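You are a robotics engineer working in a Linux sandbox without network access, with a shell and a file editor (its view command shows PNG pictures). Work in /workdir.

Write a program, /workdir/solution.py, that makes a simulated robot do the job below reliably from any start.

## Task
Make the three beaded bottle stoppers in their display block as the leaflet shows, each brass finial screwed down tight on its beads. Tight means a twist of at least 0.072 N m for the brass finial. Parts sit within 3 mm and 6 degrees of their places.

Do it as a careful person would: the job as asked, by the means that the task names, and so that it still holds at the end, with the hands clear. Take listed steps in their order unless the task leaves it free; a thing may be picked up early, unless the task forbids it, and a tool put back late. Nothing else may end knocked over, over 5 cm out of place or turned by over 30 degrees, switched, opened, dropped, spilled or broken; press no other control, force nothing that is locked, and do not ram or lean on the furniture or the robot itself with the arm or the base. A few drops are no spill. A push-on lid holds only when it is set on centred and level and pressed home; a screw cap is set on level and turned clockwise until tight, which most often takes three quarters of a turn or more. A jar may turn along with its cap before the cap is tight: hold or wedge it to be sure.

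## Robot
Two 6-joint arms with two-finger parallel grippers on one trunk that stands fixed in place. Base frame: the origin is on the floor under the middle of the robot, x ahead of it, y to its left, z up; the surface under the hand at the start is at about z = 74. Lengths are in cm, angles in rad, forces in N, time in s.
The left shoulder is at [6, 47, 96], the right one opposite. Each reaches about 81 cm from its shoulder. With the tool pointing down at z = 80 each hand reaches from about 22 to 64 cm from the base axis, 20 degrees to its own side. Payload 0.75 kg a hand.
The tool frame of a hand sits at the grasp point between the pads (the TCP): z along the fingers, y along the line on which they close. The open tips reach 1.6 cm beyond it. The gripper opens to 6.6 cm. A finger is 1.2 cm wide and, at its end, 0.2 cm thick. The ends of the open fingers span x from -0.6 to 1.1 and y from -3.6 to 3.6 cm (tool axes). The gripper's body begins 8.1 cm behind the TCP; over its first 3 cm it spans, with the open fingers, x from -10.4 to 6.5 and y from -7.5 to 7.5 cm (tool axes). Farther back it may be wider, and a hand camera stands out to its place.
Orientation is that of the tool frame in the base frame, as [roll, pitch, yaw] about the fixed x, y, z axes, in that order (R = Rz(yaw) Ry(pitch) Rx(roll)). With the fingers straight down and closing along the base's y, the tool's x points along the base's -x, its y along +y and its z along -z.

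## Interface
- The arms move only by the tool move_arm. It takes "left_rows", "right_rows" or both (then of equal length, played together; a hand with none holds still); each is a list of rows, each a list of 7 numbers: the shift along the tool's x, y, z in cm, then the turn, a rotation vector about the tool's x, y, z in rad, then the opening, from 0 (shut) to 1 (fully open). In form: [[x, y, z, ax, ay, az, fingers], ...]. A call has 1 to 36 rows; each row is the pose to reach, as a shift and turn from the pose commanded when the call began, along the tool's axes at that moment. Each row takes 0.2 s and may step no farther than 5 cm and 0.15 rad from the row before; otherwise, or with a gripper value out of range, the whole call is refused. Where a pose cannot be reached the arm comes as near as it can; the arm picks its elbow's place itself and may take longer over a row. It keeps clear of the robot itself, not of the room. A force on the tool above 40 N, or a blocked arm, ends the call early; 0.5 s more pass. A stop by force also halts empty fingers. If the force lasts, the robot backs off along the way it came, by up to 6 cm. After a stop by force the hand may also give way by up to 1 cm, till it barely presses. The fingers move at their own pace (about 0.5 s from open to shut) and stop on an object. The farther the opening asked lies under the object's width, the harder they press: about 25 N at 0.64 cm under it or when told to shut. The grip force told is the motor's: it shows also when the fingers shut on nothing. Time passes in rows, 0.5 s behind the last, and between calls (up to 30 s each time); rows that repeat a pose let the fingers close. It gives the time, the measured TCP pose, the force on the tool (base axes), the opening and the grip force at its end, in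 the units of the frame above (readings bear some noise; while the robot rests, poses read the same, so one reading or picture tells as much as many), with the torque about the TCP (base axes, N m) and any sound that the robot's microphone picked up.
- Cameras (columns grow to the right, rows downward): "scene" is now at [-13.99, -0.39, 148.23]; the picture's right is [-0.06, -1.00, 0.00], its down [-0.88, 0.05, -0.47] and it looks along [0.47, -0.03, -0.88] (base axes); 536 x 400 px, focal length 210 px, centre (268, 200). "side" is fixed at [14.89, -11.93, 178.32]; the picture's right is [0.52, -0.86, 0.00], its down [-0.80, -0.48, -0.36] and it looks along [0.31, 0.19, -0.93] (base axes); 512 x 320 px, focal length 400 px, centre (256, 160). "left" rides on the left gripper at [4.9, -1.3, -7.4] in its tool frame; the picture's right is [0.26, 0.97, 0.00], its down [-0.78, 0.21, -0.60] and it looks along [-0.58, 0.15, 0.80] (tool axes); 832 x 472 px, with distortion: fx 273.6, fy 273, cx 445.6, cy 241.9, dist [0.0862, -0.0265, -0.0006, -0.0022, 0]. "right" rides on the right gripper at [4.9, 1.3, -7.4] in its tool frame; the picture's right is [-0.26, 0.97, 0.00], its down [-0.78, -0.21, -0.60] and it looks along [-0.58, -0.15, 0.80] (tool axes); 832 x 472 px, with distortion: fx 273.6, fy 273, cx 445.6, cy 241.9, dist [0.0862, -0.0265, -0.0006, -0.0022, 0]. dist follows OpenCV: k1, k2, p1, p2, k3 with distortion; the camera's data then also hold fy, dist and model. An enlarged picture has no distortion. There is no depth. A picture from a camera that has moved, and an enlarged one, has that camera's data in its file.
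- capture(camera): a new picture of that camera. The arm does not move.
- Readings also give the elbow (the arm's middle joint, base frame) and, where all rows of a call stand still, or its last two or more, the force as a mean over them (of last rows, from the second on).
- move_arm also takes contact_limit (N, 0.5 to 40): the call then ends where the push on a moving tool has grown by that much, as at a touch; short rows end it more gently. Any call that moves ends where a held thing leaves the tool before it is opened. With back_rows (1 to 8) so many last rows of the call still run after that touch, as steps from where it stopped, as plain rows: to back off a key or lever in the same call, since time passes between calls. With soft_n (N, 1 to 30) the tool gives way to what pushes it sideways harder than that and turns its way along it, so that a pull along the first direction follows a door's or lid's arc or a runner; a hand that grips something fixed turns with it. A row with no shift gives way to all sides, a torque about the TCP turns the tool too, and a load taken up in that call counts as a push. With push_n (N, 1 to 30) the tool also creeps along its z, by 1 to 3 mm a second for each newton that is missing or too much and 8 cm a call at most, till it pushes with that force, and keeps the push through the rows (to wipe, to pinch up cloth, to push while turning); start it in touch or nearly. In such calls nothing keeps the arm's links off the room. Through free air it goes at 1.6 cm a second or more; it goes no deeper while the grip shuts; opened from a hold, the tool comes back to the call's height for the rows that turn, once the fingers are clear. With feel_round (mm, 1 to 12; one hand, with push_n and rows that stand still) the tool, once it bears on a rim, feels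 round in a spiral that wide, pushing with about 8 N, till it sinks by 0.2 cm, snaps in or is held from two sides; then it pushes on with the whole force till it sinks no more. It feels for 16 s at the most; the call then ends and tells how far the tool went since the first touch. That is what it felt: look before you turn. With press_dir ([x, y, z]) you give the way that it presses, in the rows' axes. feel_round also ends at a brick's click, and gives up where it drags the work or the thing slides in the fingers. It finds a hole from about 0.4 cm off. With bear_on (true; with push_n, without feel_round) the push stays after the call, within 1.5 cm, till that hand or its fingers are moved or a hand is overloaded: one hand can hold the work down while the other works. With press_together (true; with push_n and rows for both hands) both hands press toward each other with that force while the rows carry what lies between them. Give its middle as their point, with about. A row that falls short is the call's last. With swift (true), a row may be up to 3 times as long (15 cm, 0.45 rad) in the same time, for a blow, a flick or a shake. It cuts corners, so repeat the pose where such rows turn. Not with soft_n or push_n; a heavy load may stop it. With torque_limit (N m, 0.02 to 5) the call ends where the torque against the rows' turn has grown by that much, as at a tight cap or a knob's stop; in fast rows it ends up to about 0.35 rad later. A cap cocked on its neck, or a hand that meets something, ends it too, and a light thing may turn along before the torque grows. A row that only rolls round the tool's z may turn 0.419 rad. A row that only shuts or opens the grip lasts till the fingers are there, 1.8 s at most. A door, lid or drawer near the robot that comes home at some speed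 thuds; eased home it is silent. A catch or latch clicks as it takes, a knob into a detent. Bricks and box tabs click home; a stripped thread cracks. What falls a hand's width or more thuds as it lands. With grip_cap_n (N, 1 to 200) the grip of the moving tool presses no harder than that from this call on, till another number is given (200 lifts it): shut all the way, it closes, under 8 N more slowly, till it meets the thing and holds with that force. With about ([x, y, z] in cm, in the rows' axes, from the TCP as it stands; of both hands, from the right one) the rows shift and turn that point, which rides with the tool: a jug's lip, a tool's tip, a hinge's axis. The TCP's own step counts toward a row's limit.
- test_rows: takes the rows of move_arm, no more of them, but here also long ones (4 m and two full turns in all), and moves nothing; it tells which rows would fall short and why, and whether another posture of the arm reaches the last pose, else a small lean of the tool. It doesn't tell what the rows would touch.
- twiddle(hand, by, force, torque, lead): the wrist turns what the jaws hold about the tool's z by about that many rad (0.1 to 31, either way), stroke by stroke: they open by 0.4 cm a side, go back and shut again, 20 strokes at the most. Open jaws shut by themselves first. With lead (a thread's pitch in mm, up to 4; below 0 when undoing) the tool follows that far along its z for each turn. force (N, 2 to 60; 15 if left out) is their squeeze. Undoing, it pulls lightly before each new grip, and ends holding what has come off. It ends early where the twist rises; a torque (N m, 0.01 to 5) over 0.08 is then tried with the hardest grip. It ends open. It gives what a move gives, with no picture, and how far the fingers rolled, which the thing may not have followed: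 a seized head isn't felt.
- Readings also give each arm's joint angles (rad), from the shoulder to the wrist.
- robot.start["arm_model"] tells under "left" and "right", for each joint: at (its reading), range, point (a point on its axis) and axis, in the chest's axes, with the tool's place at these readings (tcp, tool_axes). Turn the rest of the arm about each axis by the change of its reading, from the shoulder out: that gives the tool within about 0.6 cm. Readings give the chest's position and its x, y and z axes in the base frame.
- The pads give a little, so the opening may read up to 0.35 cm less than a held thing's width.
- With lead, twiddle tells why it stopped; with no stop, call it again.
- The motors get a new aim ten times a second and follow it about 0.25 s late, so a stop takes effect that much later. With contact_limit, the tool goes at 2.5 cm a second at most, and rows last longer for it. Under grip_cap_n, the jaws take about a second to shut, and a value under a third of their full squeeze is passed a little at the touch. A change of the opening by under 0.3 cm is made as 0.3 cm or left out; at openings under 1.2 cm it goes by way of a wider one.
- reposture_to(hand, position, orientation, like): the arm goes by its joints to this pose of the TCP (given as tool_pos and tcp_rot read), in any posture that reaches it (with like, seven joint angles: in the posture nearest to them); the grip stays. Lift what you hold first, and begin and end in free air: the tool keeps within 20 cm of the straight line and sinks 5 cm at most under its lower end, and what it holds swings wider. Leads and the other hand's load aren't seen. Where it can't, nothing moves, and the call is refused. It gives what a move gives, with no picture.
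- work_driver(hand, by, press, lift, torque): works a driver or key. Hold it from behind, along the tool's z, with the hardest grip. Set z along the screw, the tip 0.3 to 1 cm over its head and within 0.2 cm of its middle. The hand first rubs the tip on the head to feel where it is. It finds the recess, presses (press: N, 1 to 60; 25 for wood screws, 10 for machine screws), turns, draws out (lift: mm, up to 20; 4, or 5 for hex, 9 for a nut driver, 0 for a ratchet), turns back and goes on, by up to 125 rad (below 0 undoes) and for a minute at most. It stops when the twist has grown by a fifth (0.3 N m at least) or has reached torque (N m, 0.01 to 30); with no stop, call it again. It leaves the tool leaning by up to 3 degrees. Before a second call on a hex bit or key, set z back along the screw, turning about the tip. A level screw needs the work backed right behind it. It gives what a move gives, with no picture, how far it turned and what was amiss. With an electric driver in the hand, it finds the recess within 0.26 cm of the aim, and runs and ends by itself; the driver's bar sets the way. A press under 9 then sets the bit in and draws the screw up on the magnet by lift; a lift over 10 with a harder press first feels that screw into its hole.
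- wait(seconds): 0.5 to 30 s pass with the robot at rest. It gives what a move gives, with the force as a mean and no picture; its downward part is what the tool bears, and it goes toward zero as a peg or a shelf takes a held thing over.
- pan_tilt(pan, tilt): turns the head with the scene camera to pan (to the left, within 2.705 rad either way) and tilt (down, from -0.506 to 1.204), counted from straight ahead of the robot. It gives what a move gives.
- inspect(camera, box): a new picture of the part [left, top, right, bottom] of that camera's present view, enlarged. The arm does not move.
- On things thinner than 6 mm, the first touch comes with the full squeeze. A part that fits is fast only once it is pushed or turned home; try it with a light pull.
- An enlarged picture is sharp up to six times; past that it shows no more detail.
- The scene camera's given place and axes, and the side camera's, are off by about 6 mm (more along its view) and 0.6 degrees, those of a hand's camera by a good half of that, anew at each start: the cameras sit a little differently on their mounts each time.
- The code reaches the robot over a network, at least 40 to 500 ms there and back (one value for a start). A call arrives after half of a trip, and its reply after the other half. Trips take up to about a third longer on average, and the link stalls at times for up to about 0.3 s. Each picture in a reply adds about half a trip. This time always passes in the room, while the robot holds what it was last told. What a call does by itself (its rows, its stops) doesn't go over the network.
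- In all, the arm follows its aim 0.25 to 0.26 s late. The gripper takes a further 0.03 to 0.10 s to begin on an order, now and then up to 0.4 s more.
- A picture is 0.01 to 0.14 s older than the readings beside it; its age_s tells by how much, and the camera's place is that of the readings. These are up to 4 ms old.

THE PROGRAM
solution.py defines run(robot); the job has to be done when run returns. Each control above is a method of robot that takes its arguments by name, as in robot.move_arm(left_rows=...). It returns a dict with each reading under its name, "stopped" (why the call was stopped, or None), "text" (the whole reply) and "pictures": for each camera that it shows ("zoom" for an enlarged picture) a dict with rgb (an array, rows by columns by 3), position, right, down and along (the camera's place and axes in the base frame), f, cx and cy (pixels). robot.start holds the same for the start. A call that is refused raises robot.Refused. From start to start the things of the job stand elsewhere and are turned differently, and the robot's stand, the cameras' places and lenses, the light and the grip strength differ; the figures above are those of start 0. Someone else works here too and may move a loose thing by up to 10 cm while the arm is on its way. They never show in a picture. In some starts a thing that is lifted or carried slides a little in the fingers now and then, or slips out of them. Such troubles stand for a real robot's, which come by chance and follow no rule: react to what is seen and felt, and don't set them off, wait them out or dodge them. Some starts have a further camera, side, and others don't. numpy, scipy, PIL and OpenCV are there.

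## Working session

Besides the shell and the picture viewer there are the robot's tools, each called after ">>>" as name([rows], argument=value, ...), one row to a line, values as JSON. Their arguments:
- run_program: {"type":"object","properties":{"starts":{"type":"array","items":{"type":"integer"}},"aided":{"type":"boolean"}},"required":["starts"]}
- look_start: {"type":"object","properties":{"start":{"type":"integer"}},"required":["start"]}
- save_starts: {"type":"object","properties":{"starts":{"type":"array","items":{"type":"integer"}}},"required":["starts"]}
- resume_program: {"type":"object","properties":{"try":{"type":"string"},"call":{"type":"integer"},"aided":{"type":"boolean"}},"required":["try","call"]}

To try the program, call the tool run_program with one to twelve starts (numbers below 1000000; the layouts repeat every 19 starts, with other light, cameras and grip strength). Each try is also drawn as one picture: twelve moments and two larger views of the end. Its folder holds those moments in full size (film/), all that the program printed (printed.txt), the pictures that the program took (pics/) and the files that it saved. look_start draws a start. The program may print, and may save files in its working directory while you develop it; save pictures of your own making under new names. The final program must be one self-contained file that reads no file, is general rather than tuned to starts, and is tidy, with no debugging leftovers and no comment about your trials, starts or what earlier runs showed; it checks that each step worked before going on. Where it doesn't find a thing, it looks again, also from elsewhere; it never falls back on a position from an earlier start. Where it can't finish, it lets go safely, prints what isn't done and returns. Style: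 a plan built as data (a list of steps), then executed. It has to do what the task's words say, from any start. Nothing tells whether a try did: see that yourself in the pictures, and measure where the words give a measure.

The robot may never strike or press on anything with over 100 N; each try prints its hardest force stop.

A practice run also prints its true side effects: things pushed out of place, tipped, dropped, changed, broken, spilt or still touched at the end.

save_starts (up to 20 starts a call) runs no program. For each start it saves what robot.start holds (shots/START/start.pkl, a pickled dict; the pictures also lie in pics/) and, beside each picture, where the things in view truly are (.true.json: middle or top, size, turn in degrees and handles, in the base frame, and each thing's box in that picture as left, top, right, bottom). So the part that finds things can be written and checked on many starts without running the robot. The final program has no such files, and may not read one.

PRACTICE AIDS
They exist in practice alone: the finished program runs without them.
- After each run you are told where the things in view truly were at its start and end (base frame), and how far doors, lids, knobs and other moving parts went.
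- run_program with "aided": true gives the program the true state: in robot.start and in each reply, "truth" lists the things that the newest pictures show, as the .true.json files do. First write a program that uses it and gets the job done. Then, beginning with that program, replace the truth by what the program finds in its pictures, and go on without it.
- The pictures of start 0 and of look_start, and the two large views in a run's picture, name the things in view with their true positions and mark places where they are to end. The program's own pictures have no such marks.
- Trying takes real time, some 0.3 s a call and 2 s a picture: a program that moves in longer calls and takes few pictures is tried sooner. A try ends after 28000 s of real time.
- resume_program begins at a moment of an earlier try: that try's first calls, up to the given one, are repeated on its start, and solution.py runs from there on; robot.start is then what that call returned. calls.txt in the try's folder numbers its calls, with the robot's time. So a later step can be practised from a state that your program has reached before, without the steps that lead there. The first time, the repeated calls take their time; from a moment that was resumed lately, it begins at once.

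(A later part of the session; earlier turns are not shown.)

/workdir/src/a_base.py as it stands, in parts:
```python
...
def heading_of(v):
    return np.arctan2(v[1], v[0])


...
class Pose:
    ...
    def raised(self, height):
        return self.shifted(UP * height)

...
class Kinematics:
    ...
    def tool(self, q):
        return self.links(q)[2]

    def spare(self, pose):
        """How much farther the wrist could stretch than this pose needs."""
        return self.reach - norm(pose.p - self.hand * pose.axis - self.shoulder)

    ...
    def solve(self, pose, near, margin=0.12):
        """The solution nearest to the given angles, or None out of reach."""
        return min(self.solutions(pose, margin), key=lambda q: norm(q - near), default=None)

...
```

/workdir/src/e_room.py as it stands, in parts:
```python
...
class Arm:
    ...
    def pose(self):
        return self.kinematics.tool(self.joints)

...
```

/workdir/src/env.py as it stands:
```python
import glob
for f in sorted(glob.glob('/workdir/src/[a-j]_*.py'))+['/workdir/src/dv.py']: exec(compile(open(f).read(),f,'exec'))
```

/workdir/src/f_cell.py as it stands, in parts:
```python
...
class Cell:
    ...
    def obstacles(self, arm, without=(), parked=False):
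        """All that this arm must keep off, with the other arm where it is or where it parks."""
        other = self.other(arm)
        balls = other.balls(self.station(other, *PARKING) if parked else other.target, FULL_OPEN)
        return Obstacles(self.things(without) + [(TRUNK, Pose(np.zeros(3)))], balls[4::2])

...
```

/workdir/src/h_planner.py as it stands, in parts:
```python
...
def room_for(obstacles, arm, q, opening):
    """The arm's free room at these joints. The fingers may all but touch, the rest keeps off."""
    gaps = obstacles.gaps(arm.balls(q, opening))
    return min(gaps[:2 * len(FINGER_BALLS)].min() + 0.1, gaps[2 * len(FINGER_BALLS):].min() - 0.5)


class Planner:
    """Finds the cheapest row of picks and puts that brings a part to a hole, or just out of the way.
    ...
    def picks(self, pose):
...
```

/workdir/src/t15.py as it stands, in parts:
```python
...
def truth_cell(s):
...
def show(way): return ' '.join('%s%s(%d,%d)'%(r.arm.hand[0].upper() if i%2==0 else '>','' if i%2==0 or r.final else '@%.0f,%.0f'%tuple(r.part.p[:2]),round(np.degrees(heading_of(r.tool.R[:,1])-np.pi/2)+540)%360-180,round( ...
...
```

View /workdir/start0/pics/000_side.png

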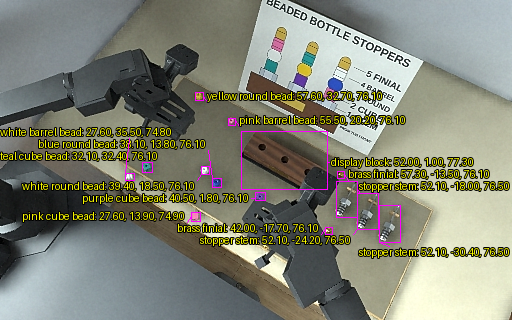

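```bash
cd /workdir/src; cat t16.py; cat > t19.py <<'E'
__name__='x'; import sys; sys.argv=sys.argv[:1]; exec(open('/workdir/src/t15.py').read())
for s,name in ((1,'yellow'),(3,'pink barrel'),(5,'yellow'),(8,'pink cube'),(12,'pink cube')):
    cell=truth_cell(s); p=[p for p in cell.parts if name in str(p)][0]; P=Planner(cell,p,None); print(s,p,p.pose.p,round(np.degrees(heading_of(p.pose.R[:,0]))),cell.block.p)
    for rise,play in ((0,1.3),(0,.8),(.5,1.3),(.5,.8)):
        L=[]
        for r in P.picks(p.pose):
            r.tool=r.tool.raised(rise)
            if not r.solve(): continue
            m=min(room_for(P.obstacles[r.arm],r.arm,q,p.shape.width+play) for q in r.joints); L.append((-m,show([r]),round(r.cost,2),round(r.arm.kinematics.spare(r.tool),1)))
        print('   ',rise,play,[(round(float(-l[0]),2),l[1],float(l[3])) for l in sorted(L)[:3]])
a=cell.arms[0].kinematics; print(a.reach,a.hand,a.shoulder)
E
python3 t19.py; ls /workdir/pics /workdir/dev /workdir/tools | head -120
```

```text
__name__='x'; exec(open('/workdir/src/t15.py').read())
def why(cell,p,r,picking):
    arm=r.arm; T=cell.things([p]); out=[]
    for nm,q in zip(('at','back','lift'),r.joints):
        B=arm.balls(q,p.shape.width+JAW_PLAY); nf=2*len(FINGER_BALLS)
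        for t in T+[(TRUNK,Pose(np.zeros(3)))]:
            g=Obstacles([t],[]).gaps(B); f,h=g[:nf].min()+.1,g[nf:].min()-.5
            if f<0: out.append(f'{nm}:{t[0].name} finger {f:.2f}')
            if h<0: out.append(f'{nm}:{t[0].name} hand{g[nf:].argmin()} {h:.2f}')
    if picking and hidden(r.part.p[None],arm.camera_at(r.joints[1]),cell.screens([p]),.2)[0]: out.append('unseen')
    return out
if len(sys.argv)>1:
  cell=truth_cell(int(sys.argv[1])); p=[p for p in cell.parts if sys.argv[2] in str(p)][-1]; P=Planner(cell,p,1); print(p,p.pose.p)
  for r in filter(Reach.solve,P.picks(p.pose)):
    if p.shape is STEM or abs(r.lean/DEG-25)<16: print(show([r]),round(r.cost,2),why(cell,p,r,1)[:3])
    if p.shape is STEM and abs(r.lean+20*DEG)<.01:
        for u in filter(Reach.solve,P.puts(r)):
            if u.final: print('    ',show([r,u]),np.degrees(u.joints[0]).round(),why(cell,p,u,0))
1 yellow round [59.  10.7 76.1] 0 [52.  11.  79.4]
    0 1.3 [(-0.03, 'L(0,20)', 1.9), (-0.13, 'L(-15,15)', 1.2), (-0.35, 'L(-30,15)', 1.5)]
    0 0.8 [(-0.03, 'L(0,20)', 1.9), (-0.09, 'L(-15,15)', 1.2), (-0.3, 'L(-90,30)', 1.5)]
    0.5 1.3 [(0.31, 'L(0,20)', 1.9), (0.28, 'L(-15,15)', 1.2), (0.27, 'L(-180,-15)', 0.9)]
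    0.5 0.8 [(0.33, 'L(-15,15)', 1.2), (0.31, 'L(0,20)', 1.9), (0.27, 'L(-180,-15)', 0.9)]
3 pink barrel [59.9  5.6 76.1] 0 [52.   1.  79.4]
    0 1.3 [(-0.6, 'L(-15,30)', 2.0), (-0.69, 'L(-60,30)', 2.0), (-0.73, 'L(105,-35)', 1.8)]
    0 0.8 [(-0.48, 'L(-60,30)', 2.0), (-0.53, 'L(-15,30)', 2.0), (-0.55, 'L(-75,40)', 2.5)]
    0.5 1.3 [(-0.15, 'L(-30,25)', 1.2), (-0.18, 'L(-75,35)', 1.5), (-0.19, 'L(-45,25)', 1.2)]
    0.5 0.8 [(0.05, 'L(-75,35)', 1.5), (-0.07, 'L(-30,25)', 1.2), (-0.09, 'L(-45,25)', 1.2)]
5 yellow round [60.   7.4 76.1] 0 [52.   1.  79.4]
    0 1.3 [(-0.09, 'L(0,30)', 1.6), (-0.18, 'L(-15,25)', 1.6), (-0.45, 'L(-75,35)', 2.3)]
    0 0.8 [(-0.09, 'L(0,30)', 1.6), (-0.12, 'L(-15,25)', 1.6), (-0.29, 'L(105,-30)', 1.6)]
    0.5 1.3 [(0.24, 'L(0,30)', 1.6), (0.1, 'L(-15,25)', 1.6), (-0.12, 'L(-75,30)', 1.3)]
    0.5 0.8 [(0.24, 'L(0,30)', 1.6), (0.15, 'L(-15,25)', 1.6), (0.08, 'L(-75,30)', 1.3)]
8 pink cube [60.3 -7.1 76.1] 129 [52.   1.  79.4]
    0 1.3 [(-0.28, 'R(39,25)', 1.8), (-0.62, 'R(39,30)', 3.5), (-0.88, 'R(39,35)', 5.0)]
    0 0.8 [(-0.14, 'R(39,25)', 1.8), (-0.46, 'R(39,30)', 3.5), (-0.72, 'R(39,35)', 5.0)]
    0.5 1.3 [(0.03, 'R(39,25)', 1.9), (-0.35, 'R(39,30)', 3.5), (-0.73, 'R(39,35)', 5.0)]
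    0.5 0.8 [(0.14, 'R(39,25)', 1.9), (-0.23, 'R(39,30)', 3.5), (-0.6, 'R(39,35)', 5.0)]
12 pink cube [60.6 17.  76.1] -104 [52.  21.  79.4]
    0 1.3 [(0.28, 'L(-14,10)', 1.6), (0.27, 'L(166,-10)', 2.0), (0.26, 'L(-14,15)', 3.3)]
    0 0.8 [(0.28, 'L(-14,10)', 1.6), (0.27, 'L(166,-10)', 2.0), (0.26, 'L(-14,15)', 3.3)]
    0.5 1.3 [(0.78, 'L(-14,10)', 1.6), (0.77, 'L(166,-10)', 2.0), (0.76, 'L(-14,15)', 3.3)]
    0.5 0.8 [(0.78, 'L(-14,10)', 1.6), (0.77, 'L(166,-10)', 2.0), (0.76, 'L(-14,15)', 3.3)]
60.59516863892685 19.972022932091782 [ 6.01 46.99 96.01]
/workdir/dev:
base.py
cal10.pkl
cal3.pkl
cal4.pkl
d_rig.py
dv.py
e1.py
e10.py
e11.py
e12.py
e13.py
e14.py
e15.py
e16.py
e17.py
e2.py
e3.py
e4.py
e5.py
e6.py
e7.py
e8.py
e9.py
lib.py
mk.sh
ncal3.pkl
p1_kin.py
p2_calib.py
plan19.pkl
plan20.pkl
plan26.pkl
plan28.pkl
plan31.pkl
plan36.pkl
pts19.pkl
pts20.pkl
pts26.pkl
pts28.pkl
pts31.pkl
pts36.pkl
sheet.py
t_cal.py
t_lag.py

/workdir/pics:
a.png
b.png
ba3.pkl
barrel.png
block.png
cube.png
finial.png
mask.png
round.png
scenes.png
sides.png
stem.png

/workdir/tools:
ba1.py
camerr.py
fit1.py
truth.py
```

```bash
cd /workdir; for e in 15 16 17; do echo "### e$e"; cat dev/e$e.py | head -60; done; for r in 018 019 020; do echo "### $r"; tail -c 2500 runs/${r}_start3/printed.txt; done
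```

```text
### e15
A0=25
def run(robot):
    b=Rig(robot); b.load(3)
    b.base=pickle.load(open('/workdir/shots/3/start.pkl','rb'))['pictures']
    R='right'; L='left'; S=dict(rel=None,tot=0)
    def rep(tag):
        f=b.true('finial',np.array([39,-8,95.])); s=b.true('stem',np.array([39,-8,89.])); r=b.read
        rel=f['yaw']-s['yaw']
        if S['rel'] is not None: S['tot']+=wrap(rel-S['rel'],360)
        S['rel']=rel
        print(tag,r[R+'_opening'],round(np.array(r[R+'_wrist_torque'])@b.pose(R).R[:,2],3),r[L+'_wrist_torque'][2],f['yaw'],s['yaw'],s['tilt'],'tot',S['tot'])
    try:
        print(b.q(L))
        b.travel(L,PP(32,4,90,-58,80),near=[1.02,.74,1.68,0,-.68,0]); print(b.q(L))
        b.snap(R)
        C=np.array(b.true('finial',b.pose(R).p)['centre'])+OFF; K=b.kin[R]
        def pose(a,dz): 
            Rr=aim(a*DEG,30*DEG); return K.reading_for(Pose(C+UP*dz-Rr@np.array([.2,0,.9]),Rr),b.q(R))
        rows(b,R,[(pose(a,.6),2.6) for a in np.linspace(A0,45,10)]+[(pose(45,.3),0)]*3+[(pose(45,z),0) for z in np.linspace(1,9,9)])
        b.go({R:PP(38,-8,96,45,30)}); b.snap(R); b.show(R,'finial'); b.show(R,'stem')
        s=b.true('stem',b.pose(R).p); f=b.true('finial',b.pose(R).p)
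        ax=unit(np.array(f['centre'])-s['centre']); hexc=np.array(s['centre'])+OFF-1.45*ax
        G=grasp(hexc,-58,80,.9)
        b.jaws(L,4.5)
        b.go({L:G.shifted([-2,3,1])}); b.go({L:G.shifted([0,0,1])},step=1)
        creep(b,L,G); b.jaws(L,0,5); b.show(L,'stem',hexc,'closed')
        b.jaws(R,3); b.go({R:b.pose(R).shifted([0,0,4])}); b.snap(L)
        s=b.true('stem',b.pose(R).p); f=b.true('finial',b.pose(R).p); print(s,f)
        ax=unit(np.array(f['centre'])-s['centre']); f=np.array(f['centre'])+OFF
        Rr=swing(UP,ax)@aim(30*DEG,0); X=Pose(f-Rr@np.array([0.2,0,.7]),Rr)
        b.go({R:X.shifted([0,0,3])}); creep(b,R,X.shifted([0,0,.1])); b.zoom(L,f,14)
        b.show(R,'finial',f)
        c=b.cmd[R]
        def roll(a): return c@Pose(np.array([.2,0,0]),spin(UP*a*DEG))@Pose(np.array([-.2,0,0]),np.eye(3))
        b.jaws(R,0,4); rep('closed')
        for a in list(range(-4,-60,-4))+list(range(-56,90,4)):
            rows(b,R,[(roll(a),0)]); rep(f'{a}')
    finally:
        b.save()
### e16
def run(robot):
    b=Rig(robot); b.load(3)
    b.base=pickle.load(open('/workdir/shots/3/start.pkl','rb'))['pictures']
    R='right'; S=dict(rel=None,tot=0)
    def rep(tag):
        f=b.true('finial',np.array([52,-6,87.])); s=b.true('stem',np.array([52,-6,81.])); r=b.read; ba=b.true('barrel',np.array([52,-6,85.]))
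        rel=f['yaw']-s['yaw']
        if S['rel'] is not None: S['tot']+=wrap(rel-S['rel'],360)
        S['rel']=rel
        print(tag,b.pose(R).p,round(heading_of(b.pose(R).R[:,2])/DEG),r[R+'_opening'],r[R+'_force'],r[R+'_wrist_torque'],f['yaw'],ba['yaw'],s['yaw'],s['tilt'],'tot',S['tot'])
    try:
        b.go({'left':PP(40,8,86,-55,45)})
        C=np.array([51.7,-5.85,87.05])
        b.zoom('left',C,6)
        K=b.kin[R]
        def pose(a,dz): 
            Rr=aim(a*DEG,30*DEG); o=np.array([.25,.22,0])*min(dz,0)
            return K.reading_for(Pose(C+UP*dz+o-Rr@np.array([.2,0,.9]),Rr),b.q(R))
        rep('start')
        for dz in (-2,-3,-3,-4):
            rows(b,R,[(pose(a,.5),2.6) for a in np.linspace(25,65,7)]+[(pose(65,.3),2.6),(pose(65,.3),0),(pose(65,.3),0)])
            rows(b,R,[(pose(65,z),0) for z in np.linspace(.3,dz,8)]); rep(f'pressed {dz}')
            for a in (55,45,35,25):
                rows(b,R,[(pose(x,dz),0) for x in np.linspace(a+10,a,4)[1:]]); rep(f'   {a}')
            b.zoom('left',C,6)
            rows(b,R,[(pose(25,z),0) for z in np.linspace(dz,.3,5)]+[(pose(25,.5),2.6)]*2); rep('  open')
    finally:
        b.save()
### e17
def run(robot):
    b=Rig(robot); rng=np.random.default_rng(1); D=[]
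    t0=time.time()
    try:
        for h,sg in (('right',1),('left',-1)):
            o=b.call('reposture_to',hand=h,position=[25,-35*sg,100],orientation=[np.pi,0,np.pi])
            b.cmd[h]=Pose(np.array([25,-35*sg,100.]),aim(0,0))
            print(o['text'])
        for h,sg in (('right',1),('left',-1)):
            K=b.kin[h]
            for P in [PP(50,-3*sg,92,42*sg,30),PP(38,-8*sg,83,20*sg,30),PP(30,-40*sg,83,0,0),PP(45,-30*sg,84,0,-20)][:4 if sg>0 else 1]:
                for i in range(26):
                    s=0 if i==0 else rng.choice([.1,.3,1,2.5])
                    X=P if i==0 else Pose(X.p+np.clip(P.p+rng.uniform(-1,1,3)*2.5-X.p,-s,s),spin(rng.normal(size=3)*.02*s)@P.R)
                    q0=K.solve(b.told(h),b.q(h)); c0=K.solve(b.cmd[h],b.q(h)); hold=int(rng.integers(0,3))
                    o=b.play({h:b.line(b.cmd[h],X,3,.12)+[X]*hold})
                    r1=b.told(h)
                    if i%5==0: b.call('wait',seconds=1)
                    D.append(dict(h=h,q0=q0,c0=c0,c=K.solve(X,b.q(h)),q=K.solve(r1,b.q(h)),q2=K.solve(b.told(h),b.q(h)),qr=b.q(h),hold=hold,i=i,t=b.read['clock']))
            b.go({h:Pose(np.array([25,-35*sg,100.]),aim(0,0))})
        print(time.time()-t0,len(D))
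    finally:
        pickle.dump(D,open('lag.pkl','wb'))
### 018
[0.87 0.43 1.28 0.01 1.3  0.86]
start 0.862 2.96 0.041 0.05 -161.0 61.0 7 tot 0
free -114 -1.134 2.96 -0.013 0.0 -161.0 61.0 7 tot 0.0
free -108 -1.026 2.96 0.025 0.01 -161.0 61.0 7 tot 0.0
free -102 -0.922 2.96 -0.04 0.02 -161.0 61.0 7 tot 0.0
free -96 -0.824 2.96 0.002 0.01 -161.0 61.0 7 tot 0.0
free -90 -0.717 2.96 0.006 0.04 -161.0 61.0 7 tot 0.0
closed -0.716 1.46 0.01 -0.02 -162.0 60.0 8 tot 0.0
-84 -0.623 1.46 -0.14 -0.08 -163.0 60.0 7 tot -1.0
-78 -0.52 1.46 -0.157 -0.11 -168.0 59.0 7 tot -5.0
-72 -0.421 1.46 -0.136 -0.16 -173.0 59.0 7 tot -10.0
-66 -0.316 1.46 -0.185 -0.19 -176.0 58.0 7 tot -12.0
-60 -0.216 1.46 -0.185 -0.17 -179.0 58.0 6 tot -15.0
-54 -0.11 1.48 -0.162 -0.16 -180.0 57.0 6 tot -15.0
-48 -0.005 1.51 -0.145 -0.16 180.0 57.0 5 tot -15.0
-42 0.117 1.48 -0.012 -0.06 179.0 57.0 5 tot -16.0
-36 0.22 1.46 -0.097 -0.09 179.0 57.0 5 tot -16.0
-30 0.326 1.43 -0.032 -0.03 179.0 57.0 5 tot -16.0
-24 0.433 1.38 -0.04 -0.03 179.0 58.0 5 tot -17.0
   >> move_arm ['stopped in row 2 (right hand): the held thing left the tool; the commanded pose is now the measured one']
STOP stopped in row 2 (right hand): the held thing left the tool; the commanded pose is now the measured one
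-18 0.543 0.0 -0.026 -0.02 179.0 58.0 2 tot -17.0
-12 0.648 0.0 -0.022 0.04 179.0 58.0 2 tot -17.0
-6 0.754 0.0 -0.004 0.04 179.0 58.0 2 tot -17.0
0 0.855 0.0 -0.017 0.02 179.0 58.0 2 tot -17.0
6 0.962 0.0 -0.001 0.01 179.0 58.0 2 tot -17.0
12 1.063 0.0 0.007 0.03 179.0 58.0 2 tot -17.0
18 1.173 0.0 0.007 -0.02 179.0 58.0 2 tot -17.0
24 1.274 0.0 -0.001 0.0 179.0 58.0 2 tot -17.0
30 1.384 0.0 -0.012 0.04 179.0 58.0 2 tot -17.0
36 1.485 0.0 -0.009 0.0 179.0 57.0 2 tot -16.0
42 1.588 0.0 -0.001 0.05 179.0 57.0 2 tot -16.0
48 1.695 0.0 0.048 0.0 179.0 57.0 2 tot -16.0
### 019
t_top_z': [83.6, 94.4]} {'name': 'brass finial', 'centre': [38.5, -7.7, 94.6], 'size': [1.6, 1.6, 1.7], 'yaw': 59.0, 'tilt': 0, 'foot_top_z': [93.7, 95.4]}
 t 568.4 tcp [38.4  -7.53 95.28] open 2.99 0.0 F [1.7, 1.7, 1.9] T [-0.09, 0.06, 0.01]  {}
      brass finial [38.5, -7.8, 94.5] yaw 60.0 tilt 0
closed 1.48 -0.01 -0.02 60.0 -1.0 1 tot 0
-4 1.43 0.01 0.01 60.0 -1.0 1 tot 0.0
-8 1.4 0.11 0.15 60.0 0.0 1 tot -1.0
-12 1.4 0.19 0.15 61.0 0.0 1 tot 0.0
-16 1.43 0.21 0.22 62.0 1.0 0 tot 0.0
-20 1.43 0.21 0.18 62.0 1.0 0 tot 0.0
-24 1.46 0.17 0.19 62.0 1.0 0 tot 0.0
-28 1.48 0.159 0.12 63.0 1.0 0 tot 1.0
-32 1.48 0.161 0.12 63.0 1.0 0 tot 1.0
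-36 1.4 0.011 0.02 63.0 1.0 1 tot 1.0
-40 1.38 0.07 0.04 63.0 2.0 1 tot 0.0
-44 1.35 0.099 0.05 63.0 2.0 1 tot 0.0
-48 1.35 0.15 0.06 63.0 2.0 1 tot 0.0
-52 1.35 0.13 0.09 63.0 2.0 1 tot 0.0
-56 1.3 0.05 0.02 64.0 2.0 1 tot 1.0
-56 1.3 0.01 0.04 64.0 2.0 1 tot 1.0
-52 1.3 -0.131 -0.11 64.0 2.0 1 tot 1.0
-48 1.25 -0.049 -0.07 64.0 2.0 2 tot 1.0
-44 1.17 -0.02 -0.01 64.0 2.0 2 tot 1.0
   >> move_arm ['stopped in row 1 (right hand): the held thing left the tool; the commanded pose is now the measured one']
STOP stopped in row 1 (right hand): the held thing left the tool; the commanded pose is now the measured one
-40 0.0 -0.01 0.01 64.0 2.0 4 tot 1.0
-36 0.0 0.012 -0.01 64.0 2.0 4 tot 1.0
-32 0.0 0.01 0.02 64.0 2.0 4 tot 1.0
-28 0.0 0.01 -0.01 64.0 2.0 4 tot 1.0
-24 0.0 -0.0 0.0 64.0 2.0 4 tot 1.0
-20 0.0 -0.009 0.04 64.0 2.0 4 tot 1.0
-16 0.0 -0.029 0.02 64.0 2.0 4 tot 1.0
-12 0.0 0.009 0.07 64.0 2.0 4 tot 1.0
-8 0.0 0.01 -0.02 64.0 3.0 4 tot 0.0
-4 0.0 -0.01 -0.05 64.0 3.0 4 tot 0.0
0 0.0 -0.04 0.02 64.0 3.0 4 tot 0.0
4 0.0 0.011 -0.04 64.0 3.0 4 tot 0.0
8 0.0 0.0 -0.01 64.0 3.0 4 tot 0.0
12 0.0 0.01 -0.01 64.0 3.0 4 tot 0.0
16 0.0 -0.01 0.01 64.0 3.0 4 tot 0.0
20 0.0 -0.0 -0.04 64.0 3.0 4 tot 0.0
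24 0.0 -0.01 0.0 64.0 3.0 4 tot 0.0
28 0.0 -0.021 0.02 64.0 3.0 4 tot 0.0
32 0.0 -0.041 -0.05 64.0 3.0 4 tot 0.0
36 0.0 0.009 0.02 64.0 3.0 4 tot 0.0
40 0.0 -0.01 -0.01 64.0 3.0 4 tot 0.0
44 0.0 -0.031 0.01 64.0 3.0 4 tot 0.0
48 0.0 0.011 0.0 64.0 3.0 4 tot 0.0
52 0.0 -0.031 0.02 64.0 3.0 4 tot 0.0
56 0.0 -0.01 0.02 64.0 3.0 4 tot 0.0
60 0.0 0.002 0.06 64.0 3.0 4 tot 0.0
64 0.0 -0.018 -0.04 64.0 3.0 4 tot 0.0
68 0.0 -0.021 0.0 64.0 3.0 4 tot 0.0
72 0.0 -0.012 -0.01 64.0 3.0 4 tot 0.0
76 0.0 -0.068 0.01 64.0 3.0 4 tot 0.0
80 0.0 -0.011 0.01 64.0 3.0 4 tot 0.0
84 0.0 0.02 0.0 64.0 3.0 4 tot 0.0
88 0.0 0.019 0.01 64.0 3.0 4 tot 0.0
### 020
start [51.5  -6.37 87.58] 23 2.65 [-1.1, -0.3, -1.1] [0.01, 0.02, 0.02] 48.0 81.0 -12.0 0 tot 0
pressed -2 [52.13 -5.85 89.41] 63 0.0 [0.5, -0.1, 16.4] [-0.07, 0.02, 0.06] 49.0 82.0 -11.0 4 tot 0.0
   55 [52.22 -5.91 89.4 ] 54 0.0 [1.6, 0.2, 15.4] [-0.04, 0.03, 0.03] 49.0 82.0 -11.0 4 tot 0.0
   45 [52.23 -5.92 89.37] 45 0.0 [-1.7, -0.8, 14.7] [0.06, -0.08, 0.0] 49.0 82.0 -11.0 4 tot 0.0
   35 [52.13 -5.9  89.34] 36 0.0 [-0.6, -1.0, 12.8] [0.06, -0.05, -0.04] 49.0 82.0 -11.0 4 tot 0.0
   25 [52.02 -6.18 89.14] 27 0.0 [-3.5, -4.0, 14.1] [0.08, -0.06, 0.01] 49.0 82.0 -11.0 4 tot 0.0
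  open [51.57 -5.93 89.26] 25 2.6 [-3.7, -3.5, -1.6] [0.0, -0.09, 0.0] 49.0 82.0 -11.0 0 tot 0.0
pressed -3 [52.17 -5.92 89.32] 62 0.0 [-0.1, -1.0, 20.4] [-0.04, 0.05, 0.04] 51.0 83.0 -10.0 4 tot 1.0
   55 [52.25 -5.89 89.29] 53 0.0 [-0.5, -1.0, 20.5] [0.04, 0.07, 0.06] 51.0 83.0 -10.0 5 tot 1.0
   45 [52.22 -5.86 89.27] 45 0.0 [-0.2, -1.7, 20.7] [-0.03, 0.01, 0.05] 50.0 83.0 -10.0 5 tot 0.0
   35 [52.08 -5.91 89.2 ] 36 0.0 [-1.0, -1.4, 17.7] [0.01, 0.04, 0.0] 50.0 83.0 -10.0 5 tot 0.0
   25 [51.97 -6.09 88.97] 27 0.0 [-4.6, -4.0, 18.0] [0.09, -0.06, 0.01] 50.0 83.0 -10.0 5 tot 0.0
  open [52.06 -6.94 88.36] 23 2.55 [-2.4, -4.8, -1.2] [0.01, -0.03, 0.01] 50.0 83.0 -11.0 4 tot 1.0
pressed -3 [52.05 -5.77 89.06] 62 0.0 [-0.5, 0.1, 20.3] [0.03, -0.03, 0.09] 48.0 81.0 -13.0 3 tot 1.0
   55 [51.95 -5.73 89.04] 54 0.0 [-0.4, -0.5, 19.5] [0.06, -0.02, 0.08] 48.0 80.0 -13.0 4 tot 1.0
   45 [51.82 -5.65 89.01] 45 0.0 [-0.7, 0.2, 19.0] [0.06, -0.03, 0.03] 48.0 80.0 -13.0 4 tot 1.0
   35 [51.7 -5.6 89. ] 37 0.0 [-2.4, -1.5, 16.2] [0.13, -0.17, 0.04] 47.0 80.0 -13.0 3 tot 0.0
   25 [51.45 -5.59 88.96] 27 0.0 [-4.4, -3.0, 17.4] [0.1, -0.15, 0.06] 47.0 79.0 -14.0 2 tot 1.0
  open [51.47 -5.87 89.19] 26 2.6 [-3.7, -3.6, 0.3] [0.04, -0.06, 0.0] 47.0 80.0 -13.0 0 tot 0.0
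pressed -4 [52.16 -5.77 89.15] 61 0.0 [0.4, 0.7, 26.5] [0.07, 0.02, 0.0] 48.0 81.0 -12.0 3 tot 0.0
   55 [52.13 -5.72 89.14] 53 0.0 [1.4, -0.6, 25.1] [0.06, 0.01, 0.05] 48.0 80.0 -13.0 4 tot 1.0
   45 [52.09 -5.67 89.08] 44 0.0 [-2.2, -1.4, 25.4] [0.04, -0.07, 0.0] 48.0 80.0 -13.0 4 tot 1.0
   35 [51.99 -5.64 89.08] 37 0.0 [-1.9, -1.6, 21.6] [0.09, -0.12, 0.0] 47.0 80.0 -13.0 4 tot 0.0
   25 [50.83 -6.71 85.17] 26 0.0 [-1.9, -1.0, 0.4] [0.1, -0.06, -0.01] 48.0 81.0 -12.0 0 tot 0.0
  open [51.9  -6.7  88.07] 24 2.57 [-1.5, -3.5, -1.4] [0.02, -0.06, 0.01] 50.0 82.0 -11.0 3 tot 1.0
```

```bash
cd /workdir; grep -l "pressed\|press" runs/0*/printed.txt; for r in 012 013 014; do echo "### $r"; grep -v "^ t \|^      " runs/${r}_start3/printed.txt | tail -n 32 | cut -c1-170; done
```

```text
runs/014_start3/printed.txt
runs/020_start3/printed.txt
### 012
-60 None
-50 None
-40 None
-30 [ 0.9   1.04  0.53 -0.52  1.49  1.45]
-20 [ 0.89  0.92  0.78 -0.51  1.3   1.35]
-10 [ 0.88  0.83  0.94 -0.5   1.14  1.21]
0 [ 0.86  0.77  1.07 -0.47  1.    1.05]
10 [ 0.83  0.72  1.16 -0.41  0.88  0.86]
20 [ 0.8   0.68  1.22 -0.32  0.79  0.63]
30 [ 0.77  0.66  1.26 -0.19  0.72  0.36]
40 [ 0.74  0.65  1.27 -0.03  0.69  0.05]
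50 [ 0.7   0.66  1.26  0.13  0.71 -0.25]
60 [ 0.67  0.68  1.23  0.27  0.76 -0.53]
70 [ 0.64  0.71  1.17  0.38  0.85 -0.78]
80 [ 0.61  0.76  1.08  0.45  0.96 -0.98]
90 [ 0.59  0.82  0.97  0.49  1.1  -1.15]
100 [ 0.57  0.9   0.81  0.51  1.25 -1.29]
110 [ 0.57  1.02  0.59  0.52  1.43 -1.4 ]
start t 212.1 tcp [51.57 -6.05 88.45] open 1.46 23.0 F [-0.4, 1.5, 5.2] T [0.0, 0.14, 0.03]  {}
turned t 214.9 tcp [51.23 -5.79 88.46] open 1.46 23.2 F [-1.5, -2.1, 2.7] T [0.11, 0.01, 0.07]  {}
open t 216.3 tcp [51.26 -5.86 88.33] open 2.55 0.0 F [-0.3, -0.2, 1.8] T [-0.01, 0.0, -0.01]  {}
closed t 223.0 tcp [51.77 -6.47 87.97] open 1.48 23.5 F [-5.3, -3.5, -0.2] T [0.1, -0.05, -0.04]  {}
turned t 228.1 tcp [51.13 -5.71 87.89] open 1.48 23.0 F [-3.7, -3.0, 0.8] T [0.24, -0.05, 0.04]  {}
open t 229.9 tcp [51.07 -5.77 87.89] open 2.57 0.0 F [-1.3, -3.1, -0.3] T [-0.03, 0.01, 0.0]  {}
closed t 236.6 tcp [51.73 -6.49 87.96] open 1.51 22.6 F [-4.3, -2.7, 0.2] T [0.1, -0.15, -0.08]  {}
turned t 241.7 tcp [51.11 -5.77 87.9 ] open 1.48 23.0 F [-4.5, -3.1, 0.0] T [0.18, 0.0, 0.06]  {}
open t 243.6 tcp [51.12 -5.76 87.87] open 2.57 0.0 F [1.4, 0.9, -0.2] T [-0.04, 0.02, -0.01]  {}
closed t 250.4 tcp [51.84 -6.51 87.94] open 1.43 23.1 F [-4.3, -2.8, -0.6] T [0.1, -0.13, -0.05]  {}
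turned t 255.4 tcp [51.09 -5.71 87.89] open 1.4 22.6 F [-2.6, -2.9, 0.4] T [0.21, -0.13, 0.06]  {}
open t 257.3 tcp [51.09 -5.75 88.07] open 2.6 0.0 F [-3.3, -4.9, 0.0] T [0.08, -0.04, 0.01]  {}
closed t 263.9 tcp [51.79 -6.47 87.94] open 1.51 23.1 F [-6.2, -3.5, -0.3] T [0.07, -0.04, -0.07]  {}
turned t 269.0 tcp [51.07 -5.69 87.89] open 1.48 23.1 F [-2.3, -2.2, 0.3] T [0.24, -0.06, 0.05]  {}
### 013
start 269.0 [51.06 -5.66 87.88] 1.48 [-2.4, -2.3, -0.8] [0.27, -0.07, 0.09] [51.7, -6.1, 87.4] -113.0 -107.0 2 tot 0
turned 0 279.4 [51.44 -5.75 88.44] 1.46 [-3.8, -3.3, 0.1] [0.15, 0.0, 0.04] [52.3, -6.2, 87.4] 138.0 -111.0 2 tot -105.0
turned 1 289.3 [51.47 -5.78 88.44] 1.51 [-3.9, -4.1, 1.7] [0.1, -0.01, 0.04] [52.2, -6.2, 87.4] 26.0 -116.0 2 tot -212.0
turned 2 299.2 [51.49 -5.8  88.39] 1.46 [-4.5, -3.8, -0.5] [0.16, -0.04, 0.03] [52.2, -6.2, 87.3] -84.0 -124.0 1 tot -314.0
turned 3 309.1 [51.52 -5.85 88.41] 1.51 [-3.3, -3.3, 0.7] [0.14, -0.06, 0.05] [52.2, -6.3, 87.3] 164.0 -128.0 2 tot -422.0
turned 4 319.0 [51.43 -5.8  88.39] 1.46 [-4.1, -3.7, 0.8] [0.19, -0.04, 0.04] [52.2, -6.2, 87.3] 53.0 -132.0 2 tot -529.0
turned 5 329.1 [51.5  -5.76 88.4 ] 1.51 [-3.3, -3.1, -0.8] [0.23, -0.02, 0.06] [52.2, -6.2, 87.3] -58.0 -135.0 2 tot -637.0
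turned 6 337.9 [51.49 -5.79 88.44] 1.46 [-3.5, -2.8, 0.4] [0.18, -0.05, 0.02] [52.3, -6.2, 87.3] -170.0 -138.0 2 tot -746.0
turned 7 347.8 [51.44 -5.77 88.42] 1.51 [-3.7, -4.0, 0.7] [0.19, 0.02, 0.02] [52.2, -6.2, 87.2] 79.0 -141.0 1 tot -854.0
turned 8 357.7 [51.51 -5.89 88.38] 1.46 [-4.2, -3.3, 0.2] [0.2, -0.01, 0.05] [52.3, -6.3, 87.2] -34.0 -148.0 2 tot -960.0
turned 9 367.6 [51.52 -5.77 88.38] 1.51 [-4.1, -3.4, 0.0] [0.16, 0.03, 0.03] [52.2, -6.2, 87.2] -143.0 -152.0 2 tot -1065.0
turned 10 377.5 [51.54 -5.84 88.41] 1.48 [-4.4, -3.7, 0.2] [0.18, -0.02, 0.05] [52.2, -6.3, 87.2] 104.0 -158.0 2 tot -1172.0
turned 11 387.5 [51.48 -5.76 88.42] 1.48 [-3.0, -3.3, 1.5] [0.16, -0.01, 0.04] [52.2, -6.2, 87.1] -6.0 -162.0 1 tot -1278.0
turned 12 397.5 [51.51 -5.83 88.4 ] 1.48 [-4.0, -3.5, 0.2] [0.16, -0.02, 0.03] [52.2, -6.3, 87.1] -118.0 -170.0 2 tot -1382.0
turned 13 407.1 [51.43 -5.76 88.36] 1.48 [-6.1, -4.6, 0.4] [0.17, 0.01, 0.07] [52.1, -6.2, 87.1] 132.0 -174.0 1 tot -1488.0
turned 14 416.8 [51.56 -5.85 88.41] 1.48 [-4.5, -3.8, -0.1] [0.19, -0.06, 0.02] [52.2, -6.2, 87.1] 20.0 -177.0 2 tot -1597.0
turned 15 426.7 [51.49 -5.81 88.38] 1.46 [-2.9, -3.3, 0.7] [0.18, -0.03, 0.01] [52.2, -6.2, 87.1] -88.0 122.0 1 tot -1644.0
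turned 16 436.2 [51.45 -5.78 88.4 ] 1.48 [-4.0, -3.4, 0.6] [0.19, -0.04, 0.07] [52.1, -6.2, 87.1] 162.0 18.0 1 tot -1650.0
turned 17 446.1 [51.56 -5.89 88.44] 1.46 [-3.0, -3.2, -0.2] [0.19, -0.06, 0.03] [52.2, -6.3, 87.1] 52.0 -91.0 2 tot -1651.0
turned 18 456.0 [51.49 -5.77 88.41] 1.48 [-3.1, -3.6, -0.6] [0.25, -0.03, 0.02] [52.2, -6.2, 87.1] -50.0 171.0 1 tot -1655.0
turned 19 465.9 [51.53 -5.85 88.4 ] 1.48 [-3.1, -3.3, -0.8] [0.17, -0.04, 0.02] [52.2, -6.3, 87.1] -162.0 60.0 2 tot -1656.0
### 014
start [51.55 -5.87 88.39] -15 2.57 [-0.9, -1.5, 0.7] [0.08, -0.09, 0.0] [52.0, -6.0, 87.0] -162.0 59.0 0 tot 0
pressed 0.3 [51.74 -6.46 88.32] 64 1.51 [-3.3, -2.2, 0.1] [0.02, -0.07, -0.07] [52.1, -6.0, 87.1] -162.0 59.0 1 tot 0.0
   55 [51.94 -6.03 88.35] 55 1.51 [3.2, 2.1, 5.7] [0.04, 0.08, 0.08] [52.4, -5.7, 87.1] -172.0 50.0 3 tot -1.0
   45 [51.85 -6.03 88.33] 45 1.51 [2.4, 2.5, 5.4] [0.02, 0.11, 0.05] [52.4, -5.7, 87.1] 179.0 40.0 3 tot 0.0
   35 [51.73 -6.1  88.33] 35 1.51 [-0.5, 0.7, 0.7] [0.13, -0.01, -0.01] [52.4, -5.9, 87.1] 168.0 30.0 2 tot -1.0
   25 [51.47 -6.17 88.3 ] 25 1.51 [-2.8, -2.8, -0.3] [0.16, -0.08, 0.01] [52.2, -6.1, 87.1] 159.0 21.0 1 tot -1.0
  open [51.58 -6.14 88.36] 24 2.6 [-0.8, -0.1, 1.0] [0.01, 0.03, 0.02] [52.1, -6.1, 87.0] 158.0 20.0 0 tot -1.0
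pressed -0.7 [51.96 -6.15 88.17] 64 1.51 [-2.5, -2.2, 6.0] [-0.06, 0.14, 0.04] [52.3, -5.8, 87.1] 158.0 20.0 2 tot -1.0
   55 [52.05 -5.87 88.1 ] 55 1.48 [0.3, 0.7, 8.2] [0.07, 0.02, 0.02] [52.5, -5.6, 87.1] 156.0 19.0 4 tot -2.0
   45 [51.96 -5.79 88.04] 45 1.46 [2.2, 1.3, 9.0] [0.0, 0.09, 0.06] [52.4, -5.6, 87.1] 156.0 18.0 4 tot -1.0
   35 [51.85 -5.83 88.03] 35 1.46 [-0.3, 1.5, 4.7] [0.17, -0.06, 0.01] [52.4, -5.7, 87.1] 146.0 8.0 3 tot -1.0
   25 [51.63 -5.89 87.99] 25 1.46 [-4.6, -3.5, 5.0] [0.13, 0.0, 0.06] [52.3, -5.9, 87.1] 136.0 -1.0 1 tot -2.0
  open [51.42 -6.3  87.84] 24 2.55 [-2.4, -2.4, -0.6] [0.05, -0.05, 0.02] [52.1, -6.0, 87.0] 136.0 -1.0 0 tot -2.0
pressed -1.5 [52.14 -6.07 88.24] 64 1.46 [-4.7, -5.1, 11.5] [-0.01, 0.05, 0.06] [52.5, -5.6, 87.1] 136.0 -1.0 4 tot -2.0
   55 [52.1  -5.88 88.18] 54 1.46 [-4.2, -3.2, 14.3] [0.02, 0.12, 0.14] [52.6, -5.5, 87.1] 130.0 -2.0 5 tot -7.0
   45 [52.04 -5.71 88.02] 45 1.48 [-2.2, -1.4, 11.6] [0.0, 0.08, 0.06] [52.6, -5.5, 87.1] 126.0 -3.0 5 tot -10.0
   35 [51.9  -5.67 87.92] 35 1.51 [-2.3, -1.2, 7.5] [0.12, -0.04, 0.07] [52.5, -5.5, 87.1] 123.0 -7.0 4 tot -9.0
   25 [51.82 -5.83 87.88] 25 1.51 [-3.3, -3.3, 9.2] [0.14, -0.04, 0.07] [52.5, -5.8, 87.1] 114.0 -15.0 3 tot -10.0
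  open [51.46 -6.19 87.86] 24 2.6 [-0.3, -0.1, 0.3] [0.0, -0.06, 0.03] [52.1, -6.0, 87.0] 114.0 -15.0 0 tot -10.0
pressed -2.3 [52.3  -5.83 88.04] 63 1.53 [-2.1, -2.3, 15.9] [-0.01, 0.13, 0.01] [52.6, -5.5, 87.1] 116.0 -13.0 5 tot -10.0
   55 [52.2  -5.72 87.8 ] 55 1.48 [-2.4, -0.9, 16.1] [0.08, 0.17, 0.09] [52.6, -5.4, 87.1] 110.0 -13.0 5 tot -16.0
   45 [52.21 -5.6  87.78] 44 1.48 [-3.8, -3.3, 15.5] [0.0, 0.15, 0.04] [52.7, -5.4, 87.1] 102.0 -13.0 5 tot -24.0
   35 [52.09 -5.55 87.76] 35 1.48 [-4.1, -2.4, 11.8] [0.18, -0.08, 0.04] [52.7, -5.4, 87.1] 93.0 -13.0 5 tot -33.0
   25 [52.   -5.53 87.76] 26 1.48 [-5.1, -2.8, 13.2] [-0.1, -0.03, 0.06] [52.7, -5.5, 87.1] 84.0 -13.0 5 tot -42.0
  open [51.39 -6.21 87.59] 23 2.57 [-2.2, -2.3, -1.5] [0.02, -0.07, 0.01] [52.2, -5.9, 87.0] 85.0 -12.0 0 tot -42.0
pressed -3 [52.34 -5.73 87.8 ] 63 1.48 [-6.3, -4.6, 18.9] [0.03, 0.24, 0.03] [52.7, -5.4, 87.1] 85.0 -11.0 5 tot -43.0
   55 [52.3  -5.63 87.78] 54 1.46 [-7.3, -6.8, 20.5] [-0.03, 0.4, 0.14] [52.7, -5.3, 87.1] 77.0 -12.0 5 tot -50.0
   45 [52.25 -5.55 87.74] 45 1.43 [-7.7, -5.0, 20.5] [0.07, 0.16, 0.02] [52.8, -5.3, 87.1] 68.0 -12.0 6 tot -59.0
   35 [52.18 -5.5  87.72] 35 1.43 [-7.3, -6.2, 18.0] [0.08, -0.11, 0.01] [52.8, -5.4, 87.1] 59.0 -12.0 5 tot -68.0
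   25 [52.08 -5.47 87.71] 26 1.43 [-7.8, -6.8, 18.4] [0.03, -0.14, 0.1] [52.8, -5.4, 87.1] 49.0 -12.0 5 tot -78.0
  open [51.45 -6.39 87.53] 23 2.65 [-0.3, -0.3, -1.0] [0.04, 0.02, -0.01] [52.2, -5.9, 87.0] 48.0 -12.0 0 tot -79.0
```

```bash
cd /workdir; for e in 10 11 12; do echo "### e$e"; cat dev/e$e.py | head -45 | cut -c1-220; done
```

```text
### e10
def run(robot):
    b=Rig(robot); b.load(3)
    b.base=pickle.load(open('/workdir/shots/3/start.pkl','rb'))['pictures']
    R='right'; S=dict(rel=None,tot=0)
    def rep(tag):
        f=b.true('finial',np.array([52,-6,87.])); s=b.true('stem',np.array([52,-6,81.])); r=b.read
        rel=f['yaw']-s['yaw']
        if S['rel'] is not None: S['tot']+=wrap(rel-S['rel'],360)
        S['rel']=rel
        print(tag,r['clock'],b.pose(R).p,r[R+'_opening'],r[R+'_force'],r[R+'_wrist_torque'],f['centre'],f['yaw'],s['yaw'],s['tilt'],'tot',S['tot'])
    try:
        b.snap(R)
        C=np.array([51.8,-5.85,87.4])
        K=b.kin[R]
        def pose(a,dz): 
            Rr=aim(a*DEG,30*DEG); return K.reading_for(Pose(C+UP*dz-Rr@np.array([.2,0,.9]),Rr),b.q(R))
        rep('start')
        rows(b,R,[(b.cmd[R],2.6)]*3+[(pose(-15,.3),2.6)]*2)
        for i in range(20):
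            A=np.linspace(-15,97,15)
            rows(b,R,[(pose(a,.3),2.6) for a in A]+[(pose(97,.3),2.6),(pose(97,.3),0),(pose(97,.3),0)]+[(pose(a,.2),0) for a in A[::-1]])
            rep(f'turned {i}')
            rows(b,R,[(b.cmd[R],2.6)]*2)
        b.zoom('left',C-[0,0,2],12,'on L'); b.zoom(R,C,5,'R')
    finally:
        b.save()
### e11
def run(robot):
    b=Rig(robot); b.load(3)
    b.base=pickle.load(open('/workdir/shots/3/start.pkl','rb'))['pictures']
    R='right'; S=dict(rel=None,tot=0)
    def rep(tag):
        f=b.true('finial',np.array([52,-6,87.])); s=b.true('stem',np.array([52,-6,81.])); r=b.read
        rel=f['yaw']-s['yaw']
        if S['rel'] is not None: S['tot']+=wrap(rel-S['rel'],360)
        S['rel']=rel
        print(tag,b.pose(R).p,round(heading_of(b.pose(R).R[:,2])/DEG),r[R+'_opening'],r[R+'_force'],r[R+'_wrist_torque'],f['centre'],f['yaw'],s['yaw'],s['tilt'],'tot',S['tot'])
    try:
        b.snap(R)
        C=np.array([51.7,-5.85,87.05])
        K=b.kin[R]
        def pose(a,dz): 
            Rr=aim(a*DEG,30*DEG); return K.reading_for(Pose(C+UP*dz-Rr@np.array([.2,0,.9]),Rr),b.q(R))
        rep('start')
        rows(b,R,[(pose(a,.5),2.6) for a in np.linspace(-15,65,12)])
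        for dz in (0.3,-.7,-1.5,-2.3,-3):
            rows(b,R,[(pose(a,.5),2.6) for a in np.linspace(25,65,7)][(-1 if dz>0 else 0):]+[(pose(65,.3),2.6),(pose(65,.3),0),(pose(65,.3),0)])
            rows(b,R,[(pose(65,z),0) for z in np.linspace(.3,dz,8)]); rep(f'pressed {dz}')
            for a in (55,45,35,25):
                rows(b,R,[(pose(x,dz),0) for x in np.linspace(a+10,a,4)[1:]]); rep(f'   {a}')
            rows(b,R,[(pose(25,z),0) for z in np.linspace(dz,.3,5)]+[(pose(25,.5),2.6)]*2); rep('  open')
    finally:
        b.save()
### e12
def run(robot):
    b=Rig(robot); b.load(3)
    b.base=pickle.load(open('/workdir/shots/3/start.pkl','rb'))['pictures']
    R='right'; L='left'
    try:
        b.go({R:b.pose(R).shifted([-3,0,5])}); b.go({R:PP(36,-16,97,0,0)})
        hexc=np.array([52,-6,80.05])+OFF
        G=grasp(hexc+[0,0,.15],-61,60,.9)
        b.jaws(L,4.5)
        b.go({L:G.shifted([-3,5,4])}); b.go({L:G.shifted([0,0,1.5])},step=1)
        creep(b,L,G.shifted([0,0,.1])); b.snap(L); b.show(L,'stem',hexc,'pre')
        b.jaws(L,0,5); b.show(L,'stem',hexc,'closed')
        b.zoom(R,hexc+[0,0,3],14)
        b.go({L:G.shifted([0,0,5])},step=1); b.show(L,'stem',hexc,'up')
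        b.go({L:G.shifted([-13,-3,5])},step=1.5); b.snap(L); b.show(L,'stem',tag='there'); b.show(L,'finial',b.pose(L).p+[0,0,7])
        f=np.array(b.true('finial',b.pose(L).p+[0,0,7])['centre'])+OFF
        X=grasp(f,90,0,1.2); X=Pose(f-X.R@np.array([0,0,1.2]),X.R)
        b.jaws(R,3); b.go({R:X.shifted([0,0,3])}); creep(b,R,X.shifted([0,0,.1])); b.zoom(R,f,6); b.zoom(L,f,10)
        b.show(R,'finial',f)
    finally:
        b.save()
```

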